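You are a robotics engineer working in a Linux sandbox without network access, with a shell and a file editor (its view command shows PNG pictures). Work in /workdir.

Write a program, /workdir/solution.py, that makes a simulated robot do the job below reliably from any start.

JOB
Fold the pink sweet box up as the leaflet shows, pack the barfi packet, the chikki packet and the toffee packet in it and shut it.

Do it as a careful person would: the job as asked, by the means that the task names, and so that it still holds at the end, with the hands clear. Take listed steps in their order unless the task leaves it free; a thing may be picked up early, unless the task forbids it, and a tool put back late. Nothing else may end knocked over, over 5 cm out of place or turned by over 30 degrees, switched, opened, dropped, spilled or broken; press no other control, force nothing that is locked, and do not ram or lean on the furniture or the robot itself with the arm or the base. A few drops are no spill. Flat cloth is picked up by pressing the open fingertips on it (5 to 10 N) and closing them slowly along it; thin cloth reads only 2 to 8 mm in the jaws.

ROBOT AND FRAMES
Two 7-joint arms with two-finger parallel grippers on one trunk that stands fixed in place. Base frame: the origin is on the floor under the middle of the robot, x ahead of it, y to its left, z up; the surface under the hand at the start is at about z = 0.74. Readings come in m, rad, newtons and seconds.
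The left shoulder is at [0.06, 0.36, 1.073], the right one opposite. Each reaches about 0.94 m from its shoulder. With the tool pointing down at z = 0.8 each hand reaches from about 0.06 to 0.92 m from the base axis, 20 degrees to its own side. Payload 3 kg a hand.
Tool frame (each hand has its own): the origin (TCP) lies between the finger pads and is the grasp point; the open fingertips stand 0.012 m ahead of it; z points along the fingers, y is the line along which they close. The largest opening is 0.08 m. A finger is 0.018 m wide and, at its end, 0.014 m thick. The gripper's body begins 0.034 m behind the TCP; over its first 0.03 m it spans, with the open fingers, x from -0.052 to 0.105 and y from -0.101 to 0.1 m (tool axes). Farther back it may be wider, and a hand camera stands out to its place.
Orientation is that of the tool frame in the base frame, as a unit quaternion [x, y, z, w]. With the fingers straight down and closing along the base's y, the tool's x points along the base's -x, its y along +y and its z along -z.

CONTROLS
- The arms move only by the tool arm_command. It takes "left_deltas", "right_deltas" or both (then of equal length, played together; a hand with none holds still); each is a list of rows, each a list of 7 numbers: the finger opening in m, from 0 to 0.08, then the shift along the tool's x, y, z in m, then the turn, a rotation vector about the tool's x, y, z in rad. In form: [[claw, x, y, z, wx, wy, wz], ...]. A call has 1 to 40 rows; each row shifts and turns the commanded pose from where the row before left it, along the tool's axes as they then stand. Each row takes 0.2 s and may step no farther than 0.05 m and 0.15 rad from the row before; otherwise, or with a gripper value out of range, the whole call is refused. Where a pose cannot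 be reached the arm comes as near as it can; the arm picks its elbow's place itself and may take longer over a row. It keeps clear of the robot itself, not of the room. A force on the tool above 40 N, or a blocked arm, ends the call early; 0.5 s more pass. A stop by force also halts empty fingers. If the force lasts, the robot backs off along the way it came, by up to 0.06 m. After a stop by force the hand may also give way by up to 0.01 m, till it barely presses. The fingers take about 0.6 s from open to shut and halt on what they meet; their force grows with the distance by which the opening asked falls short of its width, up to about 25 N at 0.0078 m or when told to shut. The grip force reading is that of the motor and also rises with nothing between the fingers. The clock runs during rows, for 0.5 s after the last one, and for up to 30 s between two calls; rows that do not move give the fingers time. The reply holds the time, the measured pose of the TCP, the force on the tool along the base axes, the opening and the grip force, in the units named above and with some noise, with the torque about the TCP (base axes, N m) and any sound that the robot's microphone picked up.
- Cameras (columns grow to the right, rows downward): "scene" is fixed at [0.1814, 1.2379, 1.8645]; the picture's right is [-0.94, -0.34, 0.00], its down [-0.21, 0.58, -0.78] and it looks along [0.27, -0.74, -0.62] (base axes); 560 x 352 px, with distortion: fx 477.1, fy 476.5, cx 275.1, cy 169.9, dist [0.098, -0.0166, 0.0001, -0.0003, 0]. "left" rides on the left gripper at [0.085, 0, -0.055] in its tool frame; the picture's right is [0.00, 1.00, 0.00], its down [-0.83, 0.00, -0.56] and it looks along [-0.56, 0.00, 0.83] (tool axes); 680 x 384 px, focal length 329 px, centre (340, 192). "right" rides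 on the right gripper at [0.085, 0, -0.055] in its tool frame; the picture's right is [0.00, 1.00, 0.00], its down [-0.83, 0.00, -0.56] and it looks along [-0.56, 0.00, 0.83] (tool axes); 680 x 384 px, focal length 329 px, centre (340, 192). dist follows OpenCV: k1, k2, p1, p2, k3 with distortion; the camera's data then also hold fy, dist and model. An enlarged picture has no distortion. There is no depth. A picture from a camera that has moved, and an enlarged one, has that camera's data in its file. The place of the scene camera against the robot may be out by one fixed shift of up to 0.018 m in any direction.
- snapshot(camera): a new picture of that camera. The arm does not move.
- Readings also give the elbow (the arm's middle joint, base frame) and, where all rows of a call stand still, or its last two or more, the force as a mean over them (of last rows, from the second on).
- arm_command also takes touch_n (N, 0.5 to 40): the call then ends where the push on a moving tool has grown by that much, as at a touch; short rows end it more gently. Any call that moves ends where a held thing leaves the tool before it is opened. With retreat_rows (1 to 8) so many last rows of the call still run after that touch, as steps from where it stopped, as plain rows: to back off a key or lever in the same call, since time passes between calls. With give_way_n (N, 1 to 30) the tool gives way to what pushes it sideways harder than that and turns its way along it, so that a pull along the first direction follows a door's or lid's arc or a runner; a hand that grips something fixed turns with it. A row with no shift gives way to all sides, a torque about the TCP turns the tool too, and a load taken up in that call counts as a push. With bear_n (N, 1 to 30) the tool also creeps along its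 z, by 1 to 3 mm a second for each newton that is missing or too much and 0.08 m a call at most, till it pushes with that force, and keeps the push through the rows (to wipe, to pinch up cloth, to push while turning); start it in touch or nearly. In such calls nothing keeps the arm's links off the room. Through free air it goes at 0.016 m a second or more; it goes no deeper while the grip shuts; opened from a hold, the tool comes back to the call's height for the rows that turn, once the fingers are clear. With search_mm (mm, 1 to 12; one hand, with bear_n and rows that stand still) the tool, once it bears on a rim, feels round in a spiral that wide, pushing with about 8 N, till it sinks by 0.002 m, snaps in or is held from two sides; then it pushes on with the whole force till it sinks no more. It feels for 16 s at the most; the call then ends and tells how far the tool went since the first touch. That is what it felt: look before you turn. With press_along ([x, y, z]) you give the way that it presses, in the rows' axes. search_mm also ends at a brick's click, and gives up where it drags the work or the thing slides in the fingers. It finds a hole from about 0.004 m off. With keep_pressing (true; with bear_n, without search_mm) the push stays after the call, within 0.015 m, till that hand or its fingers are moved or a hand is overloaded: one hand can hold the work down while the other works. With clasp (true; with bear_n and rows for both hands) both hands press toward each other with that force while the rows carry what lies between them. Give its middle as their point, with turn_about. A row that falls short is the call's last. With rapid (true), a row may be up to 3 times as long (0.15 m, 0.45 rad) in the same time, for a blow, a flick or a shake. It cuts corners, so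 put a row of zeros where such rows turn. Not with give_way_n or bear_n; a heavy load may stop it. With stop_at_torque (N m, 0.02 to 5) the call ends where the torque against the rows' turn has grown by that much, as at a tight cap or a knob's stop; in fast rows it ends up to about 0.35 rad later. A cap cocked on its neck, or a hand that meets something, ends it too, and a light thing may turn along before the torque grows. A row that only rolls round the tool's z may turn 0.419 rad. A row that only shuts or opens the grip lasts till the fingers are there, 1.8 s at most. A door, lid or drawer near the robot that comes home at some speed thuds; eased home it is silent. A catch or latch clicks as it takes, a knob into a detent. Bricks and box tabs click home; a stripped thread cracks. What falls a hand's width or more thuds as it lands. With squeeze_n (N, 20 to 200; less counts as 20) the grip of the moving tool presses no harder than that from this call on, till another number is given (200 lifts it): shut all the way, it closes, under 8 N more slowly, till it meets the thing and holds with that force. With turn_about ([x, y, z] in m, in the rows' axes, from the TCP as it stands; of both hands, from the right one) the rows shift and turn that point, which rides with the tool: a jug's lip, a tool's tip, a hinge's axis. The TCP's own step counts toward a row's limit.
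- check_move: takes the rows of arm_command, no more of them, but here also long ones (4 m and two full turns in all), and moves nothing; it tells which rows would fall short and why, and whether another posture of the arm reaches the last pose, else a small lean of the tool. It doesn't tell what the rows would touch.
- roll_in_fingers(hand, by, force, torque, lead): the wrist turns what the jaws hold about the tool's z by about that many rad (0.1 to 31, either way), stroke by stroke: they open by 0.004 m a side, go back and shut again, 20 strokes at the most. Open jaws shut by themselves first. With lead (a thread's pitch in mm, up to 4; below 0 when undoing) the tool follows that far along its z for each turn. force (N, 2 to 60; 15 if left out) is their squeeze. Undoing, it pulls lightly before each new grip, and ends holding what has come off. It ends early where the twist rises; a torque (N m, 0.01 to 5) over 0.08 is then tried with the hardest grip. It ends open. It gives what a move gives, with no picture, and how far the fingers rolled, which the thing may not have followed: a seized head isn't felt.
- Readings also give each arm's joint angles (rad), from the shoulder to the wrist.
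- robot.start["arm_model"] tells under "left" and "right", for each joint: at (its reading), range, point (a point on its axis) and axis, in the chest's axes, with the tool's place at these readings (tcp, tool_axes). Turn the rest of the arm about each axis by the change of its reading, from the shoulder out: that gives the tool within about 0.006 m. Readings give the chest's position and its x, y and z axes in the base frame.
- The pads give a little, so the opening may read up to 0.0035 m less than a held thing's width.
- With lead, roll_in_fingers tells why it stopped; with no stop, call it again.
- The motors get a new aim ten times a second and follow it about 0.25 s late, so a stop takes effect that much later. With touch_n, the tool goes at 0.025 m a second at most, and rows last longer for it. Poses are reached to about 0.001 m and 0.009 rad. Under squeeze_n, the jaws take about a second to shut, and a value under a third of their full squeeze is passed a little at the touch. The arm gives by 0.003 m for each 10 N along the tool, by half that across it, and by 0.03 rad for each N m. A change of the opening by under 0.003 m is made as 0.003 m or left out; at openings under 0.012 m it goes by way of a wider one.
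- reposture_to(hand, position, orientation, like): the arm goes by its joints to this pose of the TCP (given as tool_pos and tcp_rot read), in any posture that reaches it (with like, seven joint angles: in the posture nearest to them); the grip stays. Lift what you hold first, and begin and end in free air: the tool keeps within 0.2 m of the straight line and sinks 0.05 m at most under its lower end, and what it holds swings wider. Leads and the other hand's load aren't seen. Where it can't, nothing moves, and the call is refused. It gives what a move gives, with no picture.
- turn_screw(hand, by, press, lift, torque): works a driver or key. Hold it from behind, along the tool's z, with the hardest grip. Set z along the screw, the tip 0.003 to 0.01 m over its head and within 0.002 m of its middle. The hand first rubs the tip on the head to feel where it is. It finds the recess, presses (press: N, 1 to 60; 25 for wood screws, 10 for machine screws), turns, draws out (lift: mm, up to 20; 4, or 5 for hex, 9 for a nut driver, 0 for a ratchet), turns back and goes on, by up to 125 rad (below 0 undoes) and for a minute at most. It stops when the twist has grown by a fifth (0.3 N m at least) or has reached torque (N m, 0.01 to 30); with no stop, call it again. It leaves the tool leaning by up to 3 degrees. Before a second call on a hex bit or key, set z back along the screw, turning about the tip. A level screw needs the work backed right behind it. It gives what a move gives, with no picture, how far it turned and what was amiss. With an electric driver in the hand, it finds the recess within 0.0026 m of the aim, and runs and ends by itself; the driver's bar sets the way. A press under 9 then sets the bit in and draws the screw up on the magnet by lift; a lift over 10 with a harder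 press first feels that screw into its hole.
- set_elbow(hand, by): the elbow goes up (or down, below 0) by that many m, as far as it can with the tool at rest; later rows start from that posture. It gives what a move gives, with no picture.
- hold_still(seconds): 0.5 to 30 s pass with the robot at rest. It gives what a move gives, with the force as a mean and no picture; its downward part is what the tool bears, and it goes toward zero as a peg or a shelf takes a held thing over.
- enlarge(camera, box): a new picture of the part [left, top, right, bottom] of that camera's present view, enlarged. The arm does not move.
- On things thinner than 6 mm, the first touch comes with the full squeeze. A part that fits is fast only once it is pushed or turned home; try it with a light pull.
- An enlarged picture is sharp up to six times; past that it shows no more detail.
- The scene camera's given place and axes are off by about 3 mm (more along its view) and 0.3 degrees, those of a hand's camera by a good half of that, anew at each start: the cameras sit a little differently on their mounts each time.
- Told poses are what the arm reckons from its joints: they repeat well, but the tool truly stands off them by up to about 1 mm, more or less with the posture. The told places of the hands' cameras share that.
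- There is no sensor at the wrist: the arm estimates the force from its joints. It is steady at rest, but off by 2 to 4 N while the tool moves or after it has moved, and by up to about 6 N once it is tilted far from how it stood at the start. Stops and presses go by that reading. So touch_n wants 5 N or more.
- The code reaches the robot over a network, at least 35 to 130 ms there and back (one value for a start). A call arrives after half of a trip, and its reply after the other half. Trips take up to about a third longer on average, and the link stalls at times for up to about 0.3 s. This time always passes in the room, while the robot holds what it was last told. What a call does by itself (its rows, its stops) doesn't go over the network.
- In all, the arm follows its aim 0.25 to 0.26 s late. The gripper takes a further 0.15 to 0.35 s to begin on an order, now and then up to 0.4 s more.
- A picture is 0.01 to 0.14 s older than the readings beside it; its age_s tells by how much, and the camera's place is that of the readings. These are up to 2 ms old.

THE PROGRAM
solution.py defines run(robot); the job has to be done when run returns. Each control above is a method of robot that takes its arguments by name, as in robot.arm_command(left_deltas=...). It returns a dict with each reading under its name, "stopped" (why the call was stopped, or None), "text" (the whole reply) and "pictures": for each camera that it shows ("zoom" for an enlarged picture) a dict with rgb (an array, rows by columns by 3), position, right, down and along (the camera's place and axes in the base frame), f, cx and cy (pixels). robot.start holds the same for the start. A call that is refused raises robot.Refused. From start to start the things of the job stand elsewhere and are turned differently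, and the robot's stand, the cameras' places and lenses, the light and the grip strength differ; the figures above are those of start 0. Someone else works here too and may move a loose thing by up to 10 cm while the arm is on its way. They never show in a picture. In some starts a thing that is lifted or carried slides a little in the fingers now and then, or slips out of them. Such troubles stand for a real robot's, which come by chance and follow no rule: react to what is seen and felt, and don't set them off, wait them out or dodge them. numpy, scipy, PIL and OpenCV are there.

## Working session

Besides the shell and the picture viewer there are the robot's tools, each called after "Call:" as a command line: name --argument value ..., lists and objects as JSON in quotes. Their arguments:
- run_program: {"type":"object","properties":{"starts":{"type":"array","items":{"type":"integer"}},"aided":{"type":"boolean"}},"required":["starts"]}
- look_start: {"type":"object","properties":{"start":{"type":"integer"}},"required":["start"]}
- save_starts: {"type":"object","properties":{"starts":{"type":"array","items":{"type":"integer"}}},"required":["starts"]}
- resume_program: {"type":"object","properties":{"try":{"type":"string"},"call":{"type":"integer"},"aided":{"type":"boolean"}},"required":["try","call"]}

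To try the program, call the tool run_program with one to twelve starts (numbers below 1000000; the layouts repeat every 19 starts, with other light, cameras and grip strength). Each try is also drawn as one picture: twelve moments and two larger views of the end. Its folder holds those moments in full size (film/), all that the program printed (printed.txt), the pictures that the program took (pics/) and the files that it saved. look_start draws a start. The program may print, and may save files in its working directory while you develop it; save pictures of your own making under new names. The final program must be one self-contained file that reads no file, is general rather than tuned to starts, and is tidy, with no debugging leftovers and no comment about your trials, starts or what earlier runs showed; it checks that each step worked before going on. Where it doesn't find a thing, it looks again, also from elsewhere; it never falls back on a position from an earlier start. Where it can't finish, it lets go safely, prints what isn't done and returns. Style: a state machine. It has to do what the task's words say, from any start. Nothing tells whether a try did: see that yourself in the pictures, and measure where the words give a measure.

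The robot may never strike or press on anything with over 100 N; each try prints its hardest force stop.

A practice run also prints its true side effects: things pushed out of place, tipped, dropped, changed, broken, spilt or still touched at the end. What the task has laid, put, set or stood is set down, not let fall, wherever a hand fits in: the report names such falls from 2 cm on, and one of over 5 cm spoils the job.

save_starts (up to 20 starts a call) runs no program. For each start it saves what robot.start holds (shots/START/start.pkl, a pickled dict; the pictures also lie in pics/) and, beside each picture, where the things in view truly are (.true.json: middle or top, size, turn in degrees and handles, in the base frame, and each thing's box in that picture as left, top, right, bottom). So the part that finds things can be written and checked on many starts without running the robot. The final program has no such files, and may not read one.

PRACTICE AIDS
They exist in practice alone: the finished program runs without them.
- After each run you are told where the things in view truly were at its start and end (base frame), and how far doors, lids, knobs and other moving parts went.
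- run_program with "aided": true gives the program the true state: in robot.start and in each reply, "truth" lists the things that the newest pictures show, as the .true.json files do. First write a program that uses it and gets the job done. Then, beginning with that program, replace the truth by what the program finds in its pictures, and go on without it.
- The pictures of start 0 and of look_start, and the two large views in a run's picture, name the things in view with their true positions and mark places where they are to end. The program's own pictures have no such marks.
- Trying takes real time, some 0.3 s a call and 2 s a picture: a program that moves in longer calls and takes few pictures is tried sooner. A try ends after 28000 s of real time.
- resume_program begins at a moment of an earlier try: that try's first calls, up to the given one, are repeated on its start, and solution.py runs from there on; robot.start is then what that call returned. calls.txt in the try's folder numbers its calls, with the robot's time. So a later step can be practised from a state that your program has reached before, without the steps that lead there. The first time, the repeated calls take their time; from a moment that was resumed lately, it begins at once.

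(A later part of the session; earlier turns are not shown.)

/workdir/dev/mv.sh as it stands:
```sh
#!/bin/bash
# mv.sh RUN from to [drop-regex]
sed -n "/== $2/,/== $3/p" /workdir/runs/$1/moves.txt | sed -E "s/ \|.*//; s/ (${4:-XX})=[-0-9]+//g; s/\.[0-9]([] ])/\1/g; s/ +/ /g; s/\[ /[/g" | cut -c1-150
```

Call:
run_program --starts '[2,3,5,9,13,7]' --aided true

```text
start 2: the program ran to its end; ended at 764 s after 464 calls; force stops 0; side effects: none; picture: runs/046_start2/film.png
truly, at the start (base frame, m): pink sweet box middle [0.531, 0.116, 0.741], turned -90.0 degrees; barfi packet middle [0.737, -0.143, 0.758], turned 172.0 degrees; pink sweet box inside top [0.535, 0.116, 0.743], turned -90.0 degrees; chikki packet middle [0.726, -0.227, 0.758], turned 172.0 degrees; toffee packet middle [0.714, -0.311, 0.758], turned 172.0 degrees; pink sweet box back wall middle [0.621, 0.116, 0.741], turned to -0.0 degrees (shut 90.0, open 0.0); pink sweet box left outer wall middle [0.531, 0.245, 0.741], turned to -0.0 degrees (shut 90.0, open 0.0); pink sweet box front wall middle [0.442, 0.116, 0.741], turned to -0.0 degrees (shut 90.0, open 0.0); pink sweet box left back ear middle [0.619, 0.23, 0.741], turned to 0.0 degrees (shut 90.0, open 0.0); pink sweet box left front ear middle [0.443, 0.229, 0.741], turned to -0.0 degrees (shut 90.0, open 0.0); pink sweet box left wall top middle [0.531, 0.284, 0.741], turned to 0.0 degrees (shut 90.0, open 0.0); pink sweet box right inner wall middle [0.532, -0.09, 0.741], turned to 0.0 degrees (shut 90.0, open 0.0); pink sweet box right outer wall middle [0.532, -0.013, 0.741], turned to -0.0 degrees (shut 90.0, open 0.0); pink sweet box right back ear middle [0.62, 0.002, 0.741], turned to 0.0 degrees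 (shut 90.0, open 0.0); pink sweet box lid middle [0.709, 0.116, 0.741], turned to -0.0 degrees (shut 90.0, open 0.0); pink sweet box left inner wall middle [0.531, 0.322, 0.741], turned to 0.0 degrees (shut 90.0, open 0.0)
truly, at the end (base frame, m): pink sweet box middle [0.559, 0.164, 0.741], turned -89.0 degrees; barfi packet middle [0.718, -0.166, 0.758], turned 172.0 degrees; pink sweet box inside top [0.563, 0.164, 0.743], turned -89.0 degrees; chikki packet middle [0.726, -0.227, 0.758], turned 172.0 degrees; toffee packet middle [0.714, -0.311, 0.758], turned 172.0 degrees; pink sweet box left lid wing middle [0.65, 0.247, 0.857], turned to 90.3 degrees (shut 90.0, open 0.0); pink sweet box right lid wing middle [0.653, 0.084, 0.857], turned to 90.8 degrees (shut 90.0, open 0.0); pink sweet box left wall top middle [0.558, 0.254, 0.813], turned to 89.4 degrees (shut 90.0, open 0.0); pink sweet box right wall top middle [0.561, 0.074, 0.813], turned to 88.7 degrees (shut 90.0, open 0.0); pink sweet box left outer wall middle [0.558, 0.258, 0.777], turned to 89.6 degrees (shut 90.0, open 0.0); pink sweet box right outer wall middle [0.561, 0.071, 0.777], turned to 89.6 degrees (shut 90.0, open 0.0); pink sweet box left back ear middle [0.588, 0.255, 0.776], turned to 89.5 degrees (shut 90.0, open 0.0); pink sweet box left inner wall middle [0.558, 0.251, 0.778], turned to 90.0 degrees (shut 90.0, open 0.0); pink sweet box right inner wall middle [0.561, 0.078, 0.778], turned to 90.7 degrees (shut 90.0, open 0.0); pink sweet box right back ear middle [0.591, 0.075, 0.776], turned to 89.5 degrees (shut 90.0, open 0.0); pink sweet box right front ear middle [0.531, 0.074, 0.776], turned to 89.5 degrees (shut 90.0, open 0.0)
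truly, parts that move: pink sweet box back wall turns from 90 (shut) to 0 (open) degrees: -0 at the start, -0 to 148.2 on the way, 89.1 at the end; pink sweet box left outer wall turns from 90 (shut) to 0 (open) degrees: -0 at the start, -0 to 90.5 on the way, 89.6 at the end; pink sweet box front wall turns from 90 (shut) to 0 (open) degrees: -0 at the start, -0 to 141.1 on the way, 89.8 at the end; pink sweet box left back ear turns from 90 (shut) to 0 (open) degrees: 0 at the start, -27.8 to 145.8 on the way, 89.5 at the end; pink sweet box left front ear turns from 90 (shut) to 0 (open) degrees: -0 at the start, -9.7 to 148 on the way, 89.5 at the end; pink sweet box left wall top turns from 90 (shut) to 0 (open) degrees: 0 at the start, 0 to 99.1 on the way, 89.4 at the end; pink sweet box right inner wall turns from 90 (shut) to 0 (open) degrees: 0 at the start, -0.1 to 106.5 on the way, 90.7 at the end; pink sweet box right outer wall turns from 90 (shut) to 0 (open) degrees: -0 at the start, -0.1 to 90.4 on the way, 89.6 at the end
pack the barfi packet: the barfi packet has been moved
pack the barfi packet: the fingers did not get round the barfi packet
pack the barfi packet: the fingers did not get round the barfi packet
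Not done: pack the barfi packet and what follows.

start 3: the program ran to its end; ended at 954 s after 565 calls; force stops 1, the hardest at 43 N; side effects: none; picture: runs/046_start3/film.png
truly, at the start (base frame, m): pink sweet box middle [0.527, 0.127, 0.741], turned -86.0 degrees; barfi packet middle [0.584, -0.203, 0.758], turned -175.0 degrees; pink sweet box inside top [0.531, 0.127, 0.743], turned -86.0 degrees; chikki packet middle [0.592, -0.288, 0.758], turned -175.0 degrees; toffee packet middle [0.599, -0.372, 0.758], turned -175.0 degrees; pink sweet box back wall middle [0.617, 0.133, 0.741], turned to -0.0 degrees (shut 90.0, open 0.0); pink sweet box lid middle [0.704, 0.139, 0.741], turned to -0.0 degrees (shut 90.0, open 0.0); pink sweet box left back ear middle [0.608, 0.247, 0.741], turned to 0.0 degrees (shut 90.0, open 0.0); pink sweet box left lid wing middle [0.697, 0.247, 0.741], turned to 0.0 degrees (shut 90.0, open 0.0); sweets board middle [0.592, -0.288, 0.745], turned -175.0 degrees; pink sweet box tuck flap middle [0.788, 0.144, 0.741], turned to -0.0 degrees (shut 90.0, open 0.0); pink sweet box right lid wing middle [0.711, 0.031, 0.741], turned to 0.0 degrees (shut 90.0, open 0.0); pink sweet box right back ear middle [0.622, 0.019, 0.741], turned to 0.0 degrees (shut 90.0, open 0.0); pink sweet box left outer wall middle [0.519, 0.256, 0.741], turned to -0.0 degrees (shut 90.0, open 0.0); pink sweet box left wall top middle [0.516, 0.295, 0.741], turned to 0.0 degrees (shut 90.0, open 0.0); sweet box leaflet middle [0.941, 0.141, 0.873], turned -85.0 degrees
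truly, at the end (base frame, m): pink sweet box right wall top middle [0.551, 0.069, 0.813], turned to 89.3 degrees (shut 90.0, open 0.0); pink sweet box left wall top middle [0.539, 0.249, 0.813], turned to 88.8 degrees (shut 90.0, open 0.0); pink sweet box right lid wing middle [0.552, 0.078, 0.785], turned to 91.4 degrees (shut 90.0, open 0.0); pink sweet box right outer wall middle [0.552, 0.065, 0.777], turned to 89.6 degrees (shut 90.0, open 0.0); pink sweet box left lid wing middle [0.542, 0.24, 0.785], turned to 90.6 degrees (shut 90.0, open 0.0); pink sweet box left outer wall middle [0.539, 0.252, 0.777], turned to 89.6 degrees (shut 90.0, open 0.0); pink sweet box right inner wall middle [0.551, 0.072, 0.778], turned to 90.1 degrees (shut 90.0, open 0.0); pink sweet box left inner wall middle [0.54, 0.245, 0.778], turned to 90.6 degrees (shut 90.0, open 0.0); pink sweet box lid middle [0.546, 0.159, 0.811], turned to 90.7 degrees (shut 90.0, open 0.0); pink sweet box back wall middle [0.599, 0.162, 0.777], turned to 91.1 degrees (shut 90.0, open 0.0); pink sweet box tuck flap middle [0.494, 0.155, 0.777], turned to 88.9 degrees (shut 90.0, open 0.0); pink sweet box front wall middle [0.491, 0.155, 0.777], turned to 89.3 degrees (shut 90.0, open 0.0); sweets board middle [0.592, -0.288, 0.745], turned -175.0 degrees; sweet box leaflet middle [0.941, 0.141, 0.873], turned -85.0 degrees
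truly, parts that move: pink sweet box back wall turns from 90 (shut) to 0 (open) degrees: -0 at the start, -0 to 148.6 on the way, 91.1 at the end; pink sweet box lid turns from 90 (shut) to 0 (open) degrees: -0 at the start, -107.4 to 90.7 on the way, 90.7 at the end; pink sweet box left back ear turns from 90 (shut) to 0 (open) degrees: 0 at the start, -28.9 to 145.4 on the way, 89.5 at the end; pink sweet box left lid wing turns from 90 (shut) to 0 (open) degrees: 0 at the start, -1.7 to 154.2 on the way, 90.6 at the end; pink sweet box tuck flap turns from 90 (shut) to 0 (open) degrees: -0 at the start, -3.7 to 129.9 on the way, 88.9 at the end; pink sweet box right lid wing turns from 90 (shut) to 0 (open) degrees: 0 at the start, -1.5 to 156 on the way, 91.4 at the end; pink sweet box right back ear turns from 90 (shut) to 0 (open) degrees: 0 at the start, -28.9 to 147.4 on the way, 89.5 at the end; pink sweet box left outer wall turns from 90 (shut) to 0 (open) degrees: -0 at the start, -0 to 90.4 on the way, 89.6 at the end
fold the left back ear: a move was stopped: stopped in row 5 (left hand): the force on the tool passed its limit at 43 N (the readings are from after the stop); the commanded pose is now the measured one
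The box is packed and shut.

start 5: the program ran to its end; ended at 905 s after 543 calls; force stops 0; side effects: none; picture: runs/046_start5/film.png
truly, at the start (base frame, m): pink sweet box middle [0.436, 0.131, 0.741], turned -97.0 degrees; barfi packet middle [0.441, -0.342, 0.758], turned -39.0 degrees; pink sweet box inside top [0.44, 0.131, 0.743], turned -97.0 degrees; chikki packet middle [0.494, -0.276, 0.758], turned -39.0 degrees; toffee packet middle [0.547, -0.209, 0.758], turned -39.0 degrees; pink sweet box tuck flap middle [0.696, 0.097, 0.741], turned to -0.0 degrees (shut 90.0, open 0.0); pink sweet box lid middle [0.612, 0.108, 0.741], turned to -0.0 degrees (shut 90.0, open 0.0); sweets board middle [0.494, -0.276, 0.745], turned -39.0 degrees; sweet box leaflet middle [0.887, 0.059, 0.873], turned -104.0 degrees; pink sweet box left lid wing middle [0.626, 0.216, 0.741], turned to 0.0 degrees (shut 90.0, open 0.0); pink sweet box right lid wing middle [0.598, 0.001, 0.741], turned to 0.0 degrees (shut 90.0, open 0.0); pink sweet box back wall middle [0.525, 0.12, 0.741], turned to -0.0 degrees (shut 90.0, open 0.0); pink sweet box left back ear middle [0.538, 0.233, 0.741], turned to 0.0 degrees (shut 90.0, open 0.0); pink sweet box right back ear middle [0.509, 0.007, 0.741], turned to 0.0 degrees (shut 90.0, open 0.0); pink sweet box right inner wall middle [0.41, -0.073, 0.741], turned to 0.0 degrees (shut 90.0, open 0.0); pink sweet box left outer wall middle [0.453, 0.259, 0.741], turned to -0.0 degrees (shut 90.0, open 0.0)
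truly, at the end (base frame, m): pink sweet box right wall top middle [0.563, 0.074, 0.813], turned to 89.8 degrees (shut 90.0, open 0.0); pink sweet box left wall top middle [0.546, 0.253, 0.813], turned to 90.3 degrees (shut 90.0, open 0.0); pink sweet box right lid wing middle [0.564, 0.082, 0.785], turned to 90.9 degrees (shut 90.0, open 0.0); pink sweet box right outer wall middle [0.563, 0.07, 0.777], turned to 89.6 degrees (shut 90.0, open 0.0); pink sweet box left lid wing middle [0.548, 0.245, 0.785], turned to 89.4 degrees (shut 90.0, open 0.0); pink sweet box left outer wall middle [0.545, 0.256, 0.777], turned to 89.6 degrees (shut 90.0, open 0.0); pink sweet box right inner wall middle [0.563, 0.077, 0.778], turned to 89.6 degrees (shut 90.0, open 0.0); pink sweet box left inner wall middle [0.546, 0.249, 0.778], turned to 89.1 degrees (shut 90.0, open 0.0); pink sweet box lid middle [0.555, 0.163, 0.811], turned to 90.7 degrees (shut 90.0, open 0.0); pink sweet box back wall middle [0.607, 0.168, 0.777], turned to 91.0 degrees (shut 90.0, open 0.0); pink sweet box tuck flap middle [0.503, 0.158, 0.777], turned to 89.0 degrees (shut 90.0, open 0.0); pink sweet box front wall middle [0.5, 0.158, 0.777], turned to 89.3 degrees (shut 90.0, open 0.0); sweets board middle [0.494, -0.276, 0.745], turned -39.0 degrees; sweet box leaflet middle [0.887, 0.059, 0.873], turned -104.0 degrees
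truly, parts that move: pink sweet box tuck flap turns from 90 (shut) to 0 (open) degrees: -0 at the start, -0.5 to 129.4 on the way, 89 at the end; pink sweet box lid turns from 90 (shut) to 0 (open) degrees: -0 at the start, -106.3 to 90.7 on the way, 90.7 at the end; pink sweet box left lid wing turns from 90 (shut) to 0 (open) degrees: 0 at the start, -1.5 to 152.4 on the way, 89.4 at the end; pink sweet box right lid wing turns from 90 (shut) to 0 (open) degrees: 0 at the start, -1.5 to 154.6 on the way, 90.9 at the end; pink sweet box back wall turns from 90 (shut) to 0 (open) degrees: -0 at the start, -0 to 148.4 on the way, 91 at the end; pink sweet box left back ear turns from 90 (shut) to 0 (open) degrees: 0 at the start, -28.3 to 145.6 on the way, 89.5 at the end; pink sweet box right back ear turns from 90 (shut) to 0 (open) degrees: 0 at the start, -28.3 to 148 on the way, 89.5 at the end; pink sweet box right inner wall turns from 90 (shut) to 0 (open) degrees: 0 at the start, 0 to 100.3 on the way, 89.6 at the end
The box is packed and shut.

start 9: the program ran to its end; ended at 592 s after 340 calls; force stops 1, the hardest at 58 N; side effects: none; picture: runs/046_start9/film.png
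truly, at the start (base frame, m): pink sweet box middle [0.506, 0.162, 0.741], turned -46.0 degrees; barfi packet middle [0.426, -0.218, 0.758], turned -147.0 degrees; pink sweet box inside top [0.509, 0.165, 0.743], turned -46.0 degrees; chikki packet middle [0.472, -0.29, 0.758], turned -147.0 degrees; toffee packet middle [0.518, -0.361, 0.758], turned -147.0 degrees; sweets board middle [0.472, -0.29, 0.745], turned -147.0 degrees; sweet box leaflet middle [0.84, 0.029, 0.873], turned -99.0 degrees; pink sweet box right back ear middle [0.649, 0.141, 0.741], turned to 0.0 degrees (shut 90.0, open 0.0); pink sweet box right outer wall middle [0.596, 0.069, 0.741], turned to -0.0 degrees (shut 90.0, open 0.0); pink sweet box right lid wing middle [0.709, 0.207, 0.741], turned to 0.0 degrees (shut 90.0, open 0.0); pink sweet box right wall top middle [0.623, 0.041, 0.741], turned to 0.0 degrees (shut 90.0, open 0.0); pink sweet box right inner wall middle [0.649, 0.013, 0.741], turned to 0.0 degrees (shut 90.0, open 0.0); pink sweet box back wall middle [0.571, 0.224, 0.741], turned to -0.0 degrees (shut 90.0, open 0.0); pink sweet box lid middle [0.635, 0.285, 0.741], turned to -0.0 degrees (shut 90.0, open 0.0); pink sweet box right front ear middle [0.522, 0.019, 0.741], turned to -0.0 degrees (shut 90.0, open 0.0); pink sweet box front wall middle [0.442, 0.1, 0.741], turned to 0.0 degrees (shut 90.0, open 0.0)
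truly, at the end (base frame, m): pink sweet box middle [0.59, 0.211, 0.741], turned -91.0 degrees; barfi packet middle [0.426, -0.218, 0.758], turned -147.0 degrees; pink sweet box inside top [0.594, 0.211, 0.743], turned -91.0 degrees; chikki packet middle [0.472, -0.29, 0.758], turned -147.0 degrees; toffee packet middle [0.518, -0.361, 0.758], turned -147.0 degrees; pink sweet box left lid wing middle [0.687, 0.318, 0.857], turned to 1.2 degrees (shut 90.0, open 0.0); pink sweet box left inner wall middle [0.592, 0.338, 0.818], turned to 90.0 degrees (shut 90.0, open 0.0); pink sweet box left wall top middle [0.592, 0.36, 0.791], turned to 3.2 degrees (shut 90.0, open 0.0); pink sweet box right lid wing middle [0.685, 0.101, 0.857], turned to -1.3 degrees (shut 90.0, open 0.0); pink sweet box tuck flap middle [0.715, 0.209, 0.937], turned to 0.7 degrees (shut 90.0, open 0.0); pink sweet box left front ear middle [0.557, 0.304, 0.778], turned to 84.3 degrees (shut 90.0, open 0.0); pink sweet box right inner wall middle [0.587, 0.006, 0.759], turned to 0.9 degrees (shut 90.0, open 0.0); pink sweet box left outer wall middle [0.592, 0.331, 0.765], turned to 41.1 degrees (shut 90.0, open 0.0); pink sweet box left back ear middle [0.662, 0.323, 0.772], turned to -12.5 degrees (shut 90.0, open 0.0); pink sweet box lid middle [0.687, 0.21, 0.857], turned to 0.2 degrees (shut 90.0, open 0.0); pink sweet box right wall top middle [0.587, 0.044, 0.753], turned to 0.8 degrees (shut 90.0, open 0.0)
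truly, parts that move: pink sweet box right back ear turns from 90 (shut) to 0 (open) degrees: 0 at the start, -33.6 to 148.7 on the way, 86.7 at the end; pink sweet box right outer wall turns from 90 (shut) to 0 (open) degrees: -0 at the start, -0 to 24.2 on the way, 8.5 at the end; pink sweet box right lid wing turns from 90 (shut) to 0 (open) degrees: 0 at the start, -1.5 to 0 on the way, -1.3 at the end; pink sweet box right wall top turns from 90 (shut) to 0 (open) degrees: 0 at the start, -0.3 to 2.2 on the way, 0.8 at the end; pink sweet box right inner wall turns from 90 (shut) to 0 (open) degrees: 0 at the start, -0.2 to 1.4 on the way, 0.9 at the end; pink sweet box back wall turns from 90 (shut) to 0 (open) degrees: -0 at the start, -0 to 149.7 on the way, 69.7 at the end; pink sweet box lid turns from 90 (shut) to 0 (open) degrees: -0 at the start, -0.5 to 9 on the way, 0.2 at the end; pink sweet box right front ear turns from 90 (shut) to 0 (open) degrees: -0 at the start, -9.2 to 150.8 on the way, 82.8 at the end
roll the left wall: a move was stopped: stopped in row 5 (left hand): the force on the tool passed its limit at 58 N (the readings are from after the stop); the commanded pose is now the measured one
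roll the left wall: the fingers did not get round the front wall
roll the left wall: the fingers did not get round the front wall
Not done: roll the left wall and what follows.

start 13: the program ran to its end; ended at 897 s after 536 calls; force stops 0; side effects: none; picture: runs/046_start13/film.png
truly, at the start (base frame, m): pink sweet box middle [0.431, 0.059, 0.741], turned -72.0 degrees; barfi packet middle [0.515, -0.452, 0.758], turned -55.0 degrees; pink sweet box inside top [0.435, 0.06, 0.743], turned -72.0 degrees; chikki packet middle [0.585, -0.404, 0.758], turned -55.0 degrees; toffee packet middle [0.655, -0.355, 0.758], turned -55.0 degrees; sweets board middle [0.585, -0.404, 0.745], turned -55.0 degrees; pink sweet box lid middle [0.6, 0.114, 0.741], turned to -0.0 degrees (shut 90.0, open 0.0); pink sweet box back wall middle [0.516, 0.087, 0.741], turned to -0.0 degrees (shut 90.0, open 0.0); pink sweet box right inner wall middle [0.496, -0.137, 0.741], turned to 0.0 degrees (shut 90.0, open 0.0); pink sweet box right lid wing middle [0.633, 0.011, 0.741], turned to 0.0 degrees (shut 90.0, open 0.0); pink sweet box tuck flap middle [0.68, 0.141, 0.741], turned to -0.0 degrees (shut 90.0, open 0.0); pink sweet box left lid wing middle [0.565, 0.217, 0.741], turned to 0.0 degrees (shut 90.0, open 0.0); pink sweet box right back ear middle [0.551, -0.022, 0.741], turned to 0.0 degrees (shut 90.0, open 0.0); pink sweet box left back ear middle [0.479, 0.195, 0.741], turned to 0.0 degrees (shut 90.0, open 0.0); pink sweet box right wall top middle [0.484, -0.101, 0.741], turned to 0.0 degrees (shut 90.0, open 0.0); sweet box leaflet middle [0.842, -0.02, 0.873], turned -90.0 degrees
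truly, at the end (base frame, m): pink sweet box right wall top middle [0.524, 0.072, 0.813], turned to 89.4 degrees (shut 90.0, open 0.0); pink sweet box left wall top middle [0.51, 0.252, 0.813], turned to 89.0 degrees (shut 90.0, open 0.0); pink sweet box right lid wing middle [0.524, 0.08, 0.785], turned to 89.2 degrees (shut 90.0, open 0.0); pink sweet box left lid wing middle [0.512, 0.244, 0.785], turned to 90.2 degrees (shut 90.0, open 0.0); pink sweet box right outer wall middle [0.524, 0.069, 0.777], turned to 89.6 degrees (shut 90.0, open 0.0); pink sweet box left outer wall middle [0.51, 0.255, 0.777], turned to 89.6 degrees (shut 90.0, open 0.0); pink sweet box left inner wall middle [0.511, 0.248, 0.778], turned to 90.4 degrees (shut 90.0, open 0.0); pink sweet box right inner wall middle [0.523, 0.076, 0.778], turned to 90.0 degrees (shut 90.0, open 0.0); pink sweet box lid middle [0.517, 0.162, 0.811], turned to 90.3 degrees (shut 90.0, open 0.0); pink sweet box back wall middle [0.57, 0.166, 0.777], turned to 91.0 degrees (shut 90.0, open 0.0); pink sweet box tuck flap middle [0.466, 0.158, 0.778], turned to 89.4 degrees (shut 90.0, open 0.0); pink sweet box front wall middle [0.463, 0.158, 0.777], turned to 89.3 degrees (shut 90.0, open 0.0); sweet box leaflet middle [0.842, -0.02, 0.873], turned -90.0 degrees; sweets board middle [0.585, -0.404, 0.745], turned -55.0 degrees
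truly, parts that move: pink sweet box lid turns from 90 (shut) to 0 (open) degrees: -0 at the start, -106.5 to 90.3 on the way, 90.3 at the end; pink sweet box back wall turns from 90 (shut) to 0 (open) degrees: -0 at the start, -0 to 147.6 on the way, 91 at the end; pink sweet box right inner wall turns from 90 (shut) to 0 (open) degrees: 0 at the start, 0 to 101.5 on the way, 90 at the end; pink sweet box right lid wing turns from 90 (shut) to 0 (open) degrees: 0 at the start, -1.5 to 153.8 on the way, 89.2 at the end; pink sweet box tuck flap turns from 90 (shut) to 0 (open) degrees: -0 at the start, -4.7 to 129 on the way, 89.4 at the end; pink sweet box left lid wing turns from 90 (shut) to 0 (open) degrees: 0 at the start, -1.2 to 153.4 on the way, 90.2 at the end; pink sweet box right back ear turns from 90 (shut) to 0 (open) degrees: 0 at the start, -27.2 to 144.5 on the way, 89.5 at the end; pink sweet box left back ear turns from 90 (shut) to 0 (open) degrees: 0 at the start, -27.2 to 144.8 on the way, 89.5 at the end
The box is packed and shut.

start 7: the program ran to its end; ended at 1040 s after 628 calls; force stops 0; side effects: none; picture: runs/046_start7/film.png
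truly, at the start (base frame, m): pink sweet box middle [0.571, 0.001, 0.741], turned -103.0 degrees; barfi packet middle [0.555, -0.308, 0.758], turned -153.0 degrees; pink sweet box inside top [0.575, 0.0, 0.743], turned -103.0 degrees; chikki packet middle [0.594, -0.384, 0.758], turned -153.0 degrees; toffee packet middle [0.632, -0.46, 0.758], turned -153.0 degrees; pink sweet box front wall middle [0.484, 0.021, 0.741], turned to 0.0 degrees (shut 90.0, open 0.0); pink sweet box left front ear middle [0.51, 0.131, 0.741], turned to -0.0 degrees (shut 90.0, open 0.0); pink sweet box left outer wall middle [0.6, 0.127, 0.741], turned to -0.0 degrees (shut 90.0, open 0.0); pink sweet box left wall top middle [0.608, 0.165, 0.741], turned to 0.0 degrees (shut 90.0, open 0.0); pink sweet box right front ear middle [0.461, -0.091, 0.741], turned to -0.0 degrees (shut 90.0, open 0.0); pink sweet box left inner wall middle [0.616, 0.202, 0.741], turned to 0.0 degrees (shut 90.0, open 0.0); pink sweet box back wall middle [0.659, -0.018, 0.741], turned to -0.0 degrees (shut 90.0, open 0.0); pink sweet box left back ear middle [0.682, 0.093, 0.741], turned to 0.0 degrees (shut 90.0, open 0.0); sweets board middle [0.594, -0.384, 0.745], turned -153.0 degrees; pink sweet box right outer wall middle [0.543, -0.125, 0.741], turned to -0.0 degrees (shut 90.0, open 0.0); pink sweet box right inner wall middle [0.526, -0.2, 0.741], turned to 0.0 degrees (shut 90.0, open 0.0)
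truly, at the end (base frame, m): pink sweet box right wall top middle [0.556, 0.07, 0.813], turned to 89.0 degrees (shut 90.0, open 0.0); pink sweet box left wall top middle [0.541, 0.25, 0.813], turned to 90.0 degrees (shut 90.0, open 0.0); pink sweet box right outer wall middle [0.557, 0.067, 0.777], turned to 89.6 degrees (shut 90.0, open 0.0); pink sweet box right lid wing middle [0.558, 0.079, 0.784], turned to 91.1 degrees (shut 90.0, open 0.0); pink sweet box left lid wing middle [0.544, 0.242, 0.784], turned to 90.2 degrees (shut 90.0, open 0.0); pink sweet box left outer wall middle [0.541, 0.253, 0.777], turned to 89.6 degrees (shut 90.0, open 0.0); pink sweet box right inner wall middle [0.556, 0.074, 0.778], turned to 90.5 degrees (shut 90.0, open 0.0); pink sweet box left inner wall middle [0.541, 0.246, 0.778], turned to 89.5 degrees (shut 90.0, open 0.0); pink sweet box lid middle [0.549, 0.16, 0.81], turned to 91.5 degrees (shut 90.0, open 0.0); pink sweet box back wall middle [0.602, 0.165, 0.777], turned to 91.1 degrees (shut 90.0, open 0.0); pink sweet box front wall middle [0.494, 0.155, 0.777], turned to 89.3 degrees (shut 90.0, open 0.0); pink sweet box tuck flap middle [0.497, 0.156, 0.776], turned to 88.2 degrees (shut 90.0, open 0.0); sweets board middle [0.594, -0.384, 0.745], turned -153.0 degrees
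truly, parts that move: pink sweet box front wall turns from 90 (shut) to 0 (open) degrees: 0 at the start, 0 to 140.5 on the way, 89.3 at the end; pink sweet box left front ear turns from 90 (shut) to 0 (open) degrees: -0 at the start, -8.3 to 147.7 on the way, 89.5 at the end; pink sweet box left outer wall turns from 90 (shut) to 0 (open) degrees: -0 at the start, -0 to 90.4 on the way, 89.6 at the end; pink sweet box left wall top turns from 90 (shut) to 0 (open) degrees: 0 at the start, 0 to 99.1 on the way, 90 at the end; pink sweet box right front ear turns from 90 (shut) to 0 (open) degrees: -0 at the start, -1 to 160.5 on the way, 89.5 at the end; pink sweet box left inner wall turns from 90 (shut) to 0 (open) degrees: 0 at the start, 0 to 104.2 on the way, 89.5 at the end; pink sweet box back wall turns from 90 (shut) to 0 (open) degrees: -0 at the start, -0 to 148.1 on the way, 91.1 at the end; pink sweet box left back ear turns from 90 (shut) to 0 (open) degrees: 0 at the start, -27.8 to 147.2 on the way, 89.5 at the end
pack the chikki packet: a move was stopped: stopped in row 10 (right hand): the held thing left the tool; the commanded pose is now the measured one
pack the toffee packet: a move was stopped: stopped in row 4 (right hand): the held thing left the tool; the commanded pose is now the measured one
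pack the toffee packet: a move was stopped: stopped in row 5 (right hand): the held thing left the tool; the commanded pose is now the measured one
tuck the flap in: the front wall is not between the fingers
The box is packed and shut.
```

```bash
cd /workdir && cp -r src dev/src_046 && for s in 3 9; do dev/mv.sh 046_start$s "fold the left back ear" "fold the left front" 'F|T|L|r[fb]e|lfe|[lr][oti]|rw' | grep " l\[" | grep -v " 2[23][0-9]\.\?\] F" | sed -n 1,11p | cut -d' ' -f1,3- | cut -c1-90; echo; done; sed -n '/== fold the left back/,/== roll/p' runs/046_start9/log.txt | cut -c1-120
```

```text
#150 l[-53 58 44] F[1. -2 1] g2 B=70.2 lbe=-12.1.2 true[0 -1] 0.1
#151 l[-53 58 44] F[1. -3 -1] g29 B=70.2 lbe=-12.1.2 true[0 -1] 0.1
#152 l[-54. 57 178] F[0 -2. 1] g29 B=70.2 lbe=-12.1.2 true[0 -1] 0.1
#153 l[-50. 179. 209] F[2 -0 -1] g29 lbe=-12.1.2 true[0 -1] 0.2
#159 l[10 199 230. ] F[0 -2 -0] g80 B=70.2.7.2 true[1. -0] -0.0
#163 l[10 199 230. ] F[0 -2 -0] g80 r[-55. -62 46] F[0 -1 1] g2 B=70.6.6.1 true[-0 -1] 0.0
#171 l[45 135 45] F[3 7 4] g80 lbe=-23.9.1 true[1. -1] -0.5
#172 l[46 138 49] F[3 10 12] g44 B=88.1 lbe=-12 lw=-1.7.1 true[0 -1] -0.5
#173 l[22 130. 51. ] F[-6. 13 22] g24 B=92.6 lbe=23.3.1 true[0 -3] -1.3
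#174 l[14 100 52] F[-10 7 25] g21 B=92.6 lbe=55.1.1 true[5 -6] -3.6
#175 l[13 87 51] F[-1. -1. -1] g21 touch B=88.8 lbe=32.3.1 true[5 -3] -1.7

#148 l[-53 56 45] F[-0 -1 0] g2 B=72.8 lbe=-14.3.2 true[0 -3. ] 0.1
#149 l[-53 56 45] F[-0 -1. -0] g29 B=72.9 lbe=-14.3.2 true[0 -3. ] 0.0
#150 l[-53 57 179] F[-1 -1 0] g29 B=72.9 lbe=-14.3.2 true[0 -3. ] 0.0
#151 l[-50 179 209] F[-1 -1 -0] g29 lbe=-14.3.2 true[-0. -2] -0.1

== fold the left back ear #147 t=292
  look#154l 0.85 at [581.7 266.8] 0.2 ? B=74 lbe=82/-14 
== fold the left front ear #154 t=303
  look#156l 0.84 at [581.8 266.6] 0.3 ? B=74 lfe=-1 lbe=83/-14 
  look#160l 0.83 at [581.5 267. ] 0.2 true[ 0.8 -1.3] -0.0 B=74 lbe=83/-14 
  look#170l 0.81 at [584.  180.2] 0.3 true[ 0.8 -1.7] 0.0 B=74 lbe=83/-14 
  look#180l 0.79 at [584.8 180.1] 0.3 true[ 0.4 -1.1] -0.1 B=74 lfe=89 lbe=83/-14 
== straighten the back wall #180 t=348
  look#182l 0.79 at [584.6 180.4] 0.4 true[ 0.5 -1.4] -0.1 B=74 lbe=83/-14 rfe=86/89 
  look#185l 0.79 at [584.6 180.5] 0.4 true[ 0.4 -1.3] -0.1 B=75 lbe=84/-14 rfe=86/89 
  look#190l 0.74 at [584.4 180.1] 0.4 true[ 0.9 -0.7] -0.0 B=90 L=-3/1 rfe=86/89 
== roll the left wall #190 t=360
```

```bash
cd /workdir && ls && wc -l src/*.py && cat src/a_model.py
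```

```text
dev
pics
runs
shots
solution.py
src
start0
  125 src/a_model.py
  186 src/b_arms.py
  358 src/c_vision.py
  327 src/d_folds.py
  410 src/e_job.py
   92 src/z_dev.py
 1498 total
"""Fold a roll-end tuck-top box from its flat blank, pack three packets and shut it.

Lengths are in mm and angles in degrees. The box frame has its origin on the table under
the middle of the box's floor, u toward the lid, v to the left and z up. A side is +1 for
left and -1 for right, both for the box's parts and for the hands.
"""
import re

import cv2
import numpy as np
from scipy.spatial.transform import Rotation

LEFT, RIGHT = 1, -1
NAME = {LEFT: "left", RIGHT: "right"}
U, V, Z = np.eye(3)


class Failed(Exception):
    """A step cannot be done."""


# ---------------------------------------------------------------- geometry

def sin(a):
    return np.sin(np.radians(a))


def cos(a):
    return np.cos(np.radians(a))


def vec(*values):
    return np.array(values, float)


def turn(axis, angle=1.0):
    return Rotation.from_rotvec(np.asarray(axis, float) * angle, degrees=True).as_matrix()


def turn_of(R):
    return Rotation.from_matrix(R).as_rotvec(degrees=True)


def tilt(R, toward, angle):
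    """Lean the wrist toward a level direction."""
    return turn(np.cross(Z, toward), angle) @ R


def facing(azimuth, lean_u=0.0, lean_v=0.0):
    """Fingers down, the camera on the side of the azimuth, the wrist leaning along u and v."""
    return turn((-lean_v, lean_u, 0)) @ turn(Z, azimuth + 180) @ np.diag([-1.0, 1.0, -1.0])


# ---------------------------------------------------------------- the box

HALF_CARD = 1.4
HINGE_U, EAR_V, WALL_V = 54.0, 90.0, 93.3
RIM_Z, LID_LENGTH = 72.4, 104.7


def blank_panels():
    """name: (parent, point on the hinge, hinge axis, outline on the flat blank)"""
    def rectangle(u0, u1, v0, v1):
        return [(u0, v0), (u1, v0), (u1, v1), (u0, v1)]

    notch = [(-124.4 + 11 * sin(a), 11 * cos(a)) for a in range(0, 181, 45)]
    flap = [(229.7, 77), (274, 77), (288, 71), (294, 57)]
    ear = [(57, 90), (122.3, 90), (120.8, 115), (106.2, 139.5), (61, 139.5), (57, 135.5)]
    inner = [(51, 171.1), (48, 239.3), (39, 239.3), (37, 242.5), (20, 242.5), (18, 239.3)]
    wing = [(127, 82.2), (131, 97), (136, 107), (147, 122), (158, 133), (172, 143.3),
            (200, 143.3), (223, 82.2)]
    panels = {
        "floor": (None, (0, 0), U, rectangle(-54, 54, -93.3, 93.3)),
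        "front": ("floor", (-54, 0), V, [(-54, -90), (-54, 90), (-124.4, 90), *notch, (-124.4, -90)]),
        "back": ("floor", (54, 0), -V, rectangle(54, 125, -90, 90)),
        "lid": ("back", (125, 0), -V, rectangle(125, 229.7, -82.5, 82.5)),
        "flap": ("lid", (229.7, 0), -V, flap + [(u, -v) for u, v in flap[::-1]]),
    }
    for side, name in NAME.items():
        for part, parent, outline in (
                ("front ear", "front", [(-u, v) for u, v in ear]),
                ("back ear", "back", ear),
                ("outer wall", "floor", rectangle(-55.5, 55.5, 93.3, 164.2)),
                ("wall top", f"{name} outer wall", rectangle(-55.5, 55.5, 164.2, 171.1)),
                ("inner wall", f"{name} wall top", inner + [(-u, v) for u, v in inner[::-1]]),
                ("wing", "lid", wing)):
            panels[f"{name} {part}"] = (parent, (0, side * outline[0][1]), side * U,
                                        [(u, side * v) for u, v in outline])
    return panels


PANELS = blank_panels()
HINGES = list(PANELS)[1:]


class Box:
    """Where the box stands and how far each of its creases is folded."""

    def __init__(self, origin, yaw, angles=None):
        self.origin, self.yaw = np.array(origin, float), float(yaw)
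        self.angles = dict(angles or dict.fromkeys(HINGES, 0.0))
        self.axes = turn(Z, yaw)

    def placed(self, x, y, yaw):
        return Box((x, y, self.origin[2]), yaw, self.angles)

    def folded(self, angles):
        return Box(self.origin, self.yaw, {**self.angles, **angles})

    def to_base(self, p):
        return self.origin + np.asarray(p, float) @ self.axes.T

    def from_base(self, p):
        return (np.asarray(p, float) - self.origin) @ self.axes

    def frames(self):
        """For each panel, the turn and shift from the flat blank to the base frame."""
        frames = {"floor": (self.axes, self.origin + HALF_CARD * Z)}
        for name in HINGES:
            parent, point, axis, _ = PANELS[name]
            R0, t0 = frames[parent]
            R, p = turn(axis, self.angles[name]), vec(*point, 0)
            frames[name] = (R0 @ R, R0 @ (p - R @ p) + t0)
        return tuple(np.array(x) for x in zip(*frames.values()))
```

```bash
cd /workdir && cat src/b_arms.py
```

```text
# ---------------------------------------------------------------- the arms

WORK_MIDDLE, LEFT_SHOULDER = (520, 100, 740), (60, 360)
TIP, PALM = (0, 0, 12), (0, 0, -35.6)
FINGER = 13.5
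POSTURE = {LEFT: [-0.6, 0.3, 0.45, 2.1, 0, 0.85, -1.6], RIGHT: [0.1, 0.4, 0.6, 1.9, 0, 0.85, -0.9]}
CAMERA, CAMERA_PITCH = (85, 0, -55), 34


def pose(p, R, opening=None, point=TIP):
    """The tool pose that puts a point of the hand at p; opening None leaves the jaws alone."""
    return np.asarray(p, float) - R @ point, R, opening


def camera_pose(eye, azimuth, pitch):
    """The hand camera at eye, looking pitch degrees off straight down, away from the azimuth."""
    R = tilt(facing(azimuth), vec(cos(azimuth), sin(azimuth), 0), pitch - CAMERA_PITCH)
    return pose(eye, R, 80, CAMERA)


def hand_blocks(opening):
    """Blocks round a hand's fingers, body, camera and wrist, in its tool frame."""
    blocks = [[(-54, 34), (-104, 104), (-100, -32)], [(30, 107), (-24, 24), (-92, -38)],
              [(-50, 50), (-50, 50), (-280, -100)]]
    for way in (1, -1):
        blocks += [[(-12, 12), sorted(way * (opening / 2 + vec(-3, wide))), depth]
                   for wide, depth in ((17, (-8, 16)), (29, (-34, -8)))]
    return np.array(blocks, float)


class Arms:
    """Moves the hands to poses given in the frame of self.box."""

    def __init__(self, robot):
        self.robot, self.reply = robot, robot.start
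        self.box = Box(WORK_MIDDLE, 0)
        self.aim = {side: self.measured(side) for side in NAME}
        self.opening = {side: min(self.width(side), 80) for side in NAME}
        self.doubt = dict.fromkeys(NAME, (0, 0))
        self.sounds, self.carrying = "", False

    def reading(self, side, name):
        return np.array(self.reply[f"{NAME[side]}_{name}"])

    def measured(self, side):
        return (1000 * self.reading(side, "tool_pos"),
                Rotation.from_quat(self.reading(side, "tcp_rot")).as_matrix())

    def width(self, side):
        return 1000 * float(self.reading(side, "gripper_width"))

    def force(self, side):
        return self.reading(side, "force") @ self.box.axes

    def where(self, side, point=TIP):
        p, R = self.measured(side)
        return self.box.from_base(p + R @ point)

    def aimed(self, side):
        p, R = self.aim[side]
        return self.box.from_base(p), self.box.axes.T @ R

    def accept(self, reply):
        self.reply = reply
        self.sounds += str(reply.get("heard") or "")

    def wait(self, seconds):
        self.accept(self.robot.hold_still(seconds=seconds))

    def raise_elbow(self, side):
        self.accept(self.robot.set_elbow(hand=NAME[side], by=0.2))

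    def settle(self, side):
        """Bring the arm to its working posture, the elbow a little outward; the hand stays."""
        if np.abs(self.reading(side, "joint angles") - POSTURE[side])[[0, 2]].max() > 0.35:
            p, R = self.aim[side]
            self.accept(self.robot.reposture_to(
                hand=NAME[side], position=(p / 1000).tolist(), like=POSTURE[side],
                orientation=Rotation.from_matrix(R).as_quat().tolist()))

    def subdivide(self, paths, step, swing):
        """Base-frame paths of equal length, cut into rows short enough for the robot."""
        rows = {side: [(*self.aim[side], self.opening[side])] for side in paths}
        for targets in zip(*paths.values()):
            legs = [(rows[side], p - rows[side][-1][0], g, turn_of(rows[side][-1][1].T @ R))
                    for side, (p, R, g) in zip(paths, targets)]
            count = max(max(1, np.linalg.norm(shift) / step, np.linalg.norm(twist) / swing)
                        for _, shift, _, twist in legs)
            count = int(np.ceil(count - 1e-6))
            for row, shift, g, twist in legs:
                p, R, last = row[-1]
                row += [(p + shift * k / count, R @ turn(twist, k / count), last if g is None else g)
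                        for k in range(1, count + 1)]
        return rows

    def move_both(self, paths, step=40, swing=7.5, **options):
        """Play the paths together; tells whether a touch asked for ended the move."""
        box = self.box
        paths = {side: [(box.to_base(p), box.axes @ R, g) for p, R, g in path]
                 for side, path in paths.items()}
        while any(paths.values()):
            rows = self.subdivide(paths, step, swing)
            paths = {side: row[41:] for side, row in rows.items()}
            deltas = {f"{NAME[side]}_deltas": [
                [float(x) for x in (g / 1000, *((p - p0) @ R0 / 1000), *np.radians(turn_of(R0.T @ R)))]
                for (p0, R0, _), (p, R, g) in zip(row, row[1:41])] for side, row in rows.items()}
            self.accept(self.robot.arm_command(**deltas, **options))
            stopped = self.reply["stopped"] or ""
            touched = "as was asked" in stopped
            if "left the tool" in stopped and not self.carrying:
                done = int(re.search(r"row (\d+)", stopped)[1])
                paths = {side: row[done:] for side, row in rows.items()}
                for side, row in rows.items():
                    self.aim[side], self.opening[side] = self.measured(side), row[done][2]
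                    self.doubt[side] = 1, 1
                continue
            for side, row in rows.items():
                p, R, self.opening[side] = row[:41][-1]
                self.aim[side] = p, R
                if (stopped and not touched) or f"{NAME[side]} hand out of reach" in self.reply["text"]:
                    self.aim[side], self.doubt[side] = self.measured(side), (1, 1)
                elif touched or "bear_n" in options:
                    self.aim[side], self.doubt[side] = (self.measured(side)[0], R), (1, self.doubt[side][1])
            if touched:
                return True
            if stopped:
                raise Failed(f"a move was stopped: {stopped}")
        return False

    def move(self, side, *path, **options):
        return self.move_both({side: path}, **options)

    def travel(self, side, *path, **options):
        """A move that ends in free air, where the reading shows what the robot's own aim is."""
        self.move(side, *path, **options)
        (p, R), (q, Q) = self.aim[side], self.measured(side)
        shift, twist = q - p, turn_of(Q @ R.T)
        share = np.maximum(self.doubt[side], (np.linalg.norm(shift) > 3.5, np.linalg.norm(twist) > 1.1))
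        self.aim[side] = p + share[0] * shift, turn(twist, share[1]) @ R
        self.doubt[side] = share / (1 + share)

    def nudge(self, side, shift, opening=None, step=3, **options):
        p, R = self.aimed(side)
        return self.move(side, (p + shift, R, opening), step=step, **options)

    def set_jaws(self, side, opening, **options):
        self.nudge(side, 0, opening, **options)

    def rise(self, side, z):
        p, R = self.aimed(side)
        self.travel(side, (p + Z * max(5, z - self.where(side)[2]), R, None), step=20)

    def yielding(self, side, force):
        """The shift of the aim that brings the force on the hand nearer to this one."""
        excess = self.force(side) - force
        return excess / (3.5, 3, 2.5) + U * excess[2] * 0.08

    def bear_down(self, side, newtons, rounds=3):
        """Shift the aim till the hand pushes straight down with this force."""
        for k in range(rounds):
            if k and np.abs(self.force(side) - newtons * Z).max() < 2:
                break
            self.nudge(side, self.yielding(side, newtons * Z))

    def palm_press(self, side, across, sideways, down, R, rounds):
        """Roll the palm to the turn R and press in short steps till both forces are felt."""
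        for _ in range(rounds):
            p, Q = self.aimed(side)
            shift = np.clip(self.yielding(side, (sideways + 2) * across + (down + 3) * Z), -2.5, 2.5)
            self.move(side, pose(p + Q @ PALM + shift, R, None, PALM), step=4)
            if self.force(side) @ across > sideways and self.force(side)[2] > down:
                break

    def press_on(self, side, u, v, R, newtons, opening=80):
        """Set the fingertips down on flat card and bear on it."""
        p = vec(u, v, 2 * HALF_CARD)
        self.travel(side, pose(p + 100 * Z, R, opening), pose(p + 9 * Z, R), step=30)
        if not self.nudge(side, -20 * Z, touch_n=5):
            raise Failed("there was no card under the fingers")
        self.bear_down(side, newtons)

    def lookout(self, side, out=200, z=230):
        """A pose beside the box, clear of it, from which the hand's camera sees it."""
        square = self.box.axes.T
        return pose(square @ vec(10, out * side, z), square @ facing(90 * side, 0, 10 * side), 80)
```

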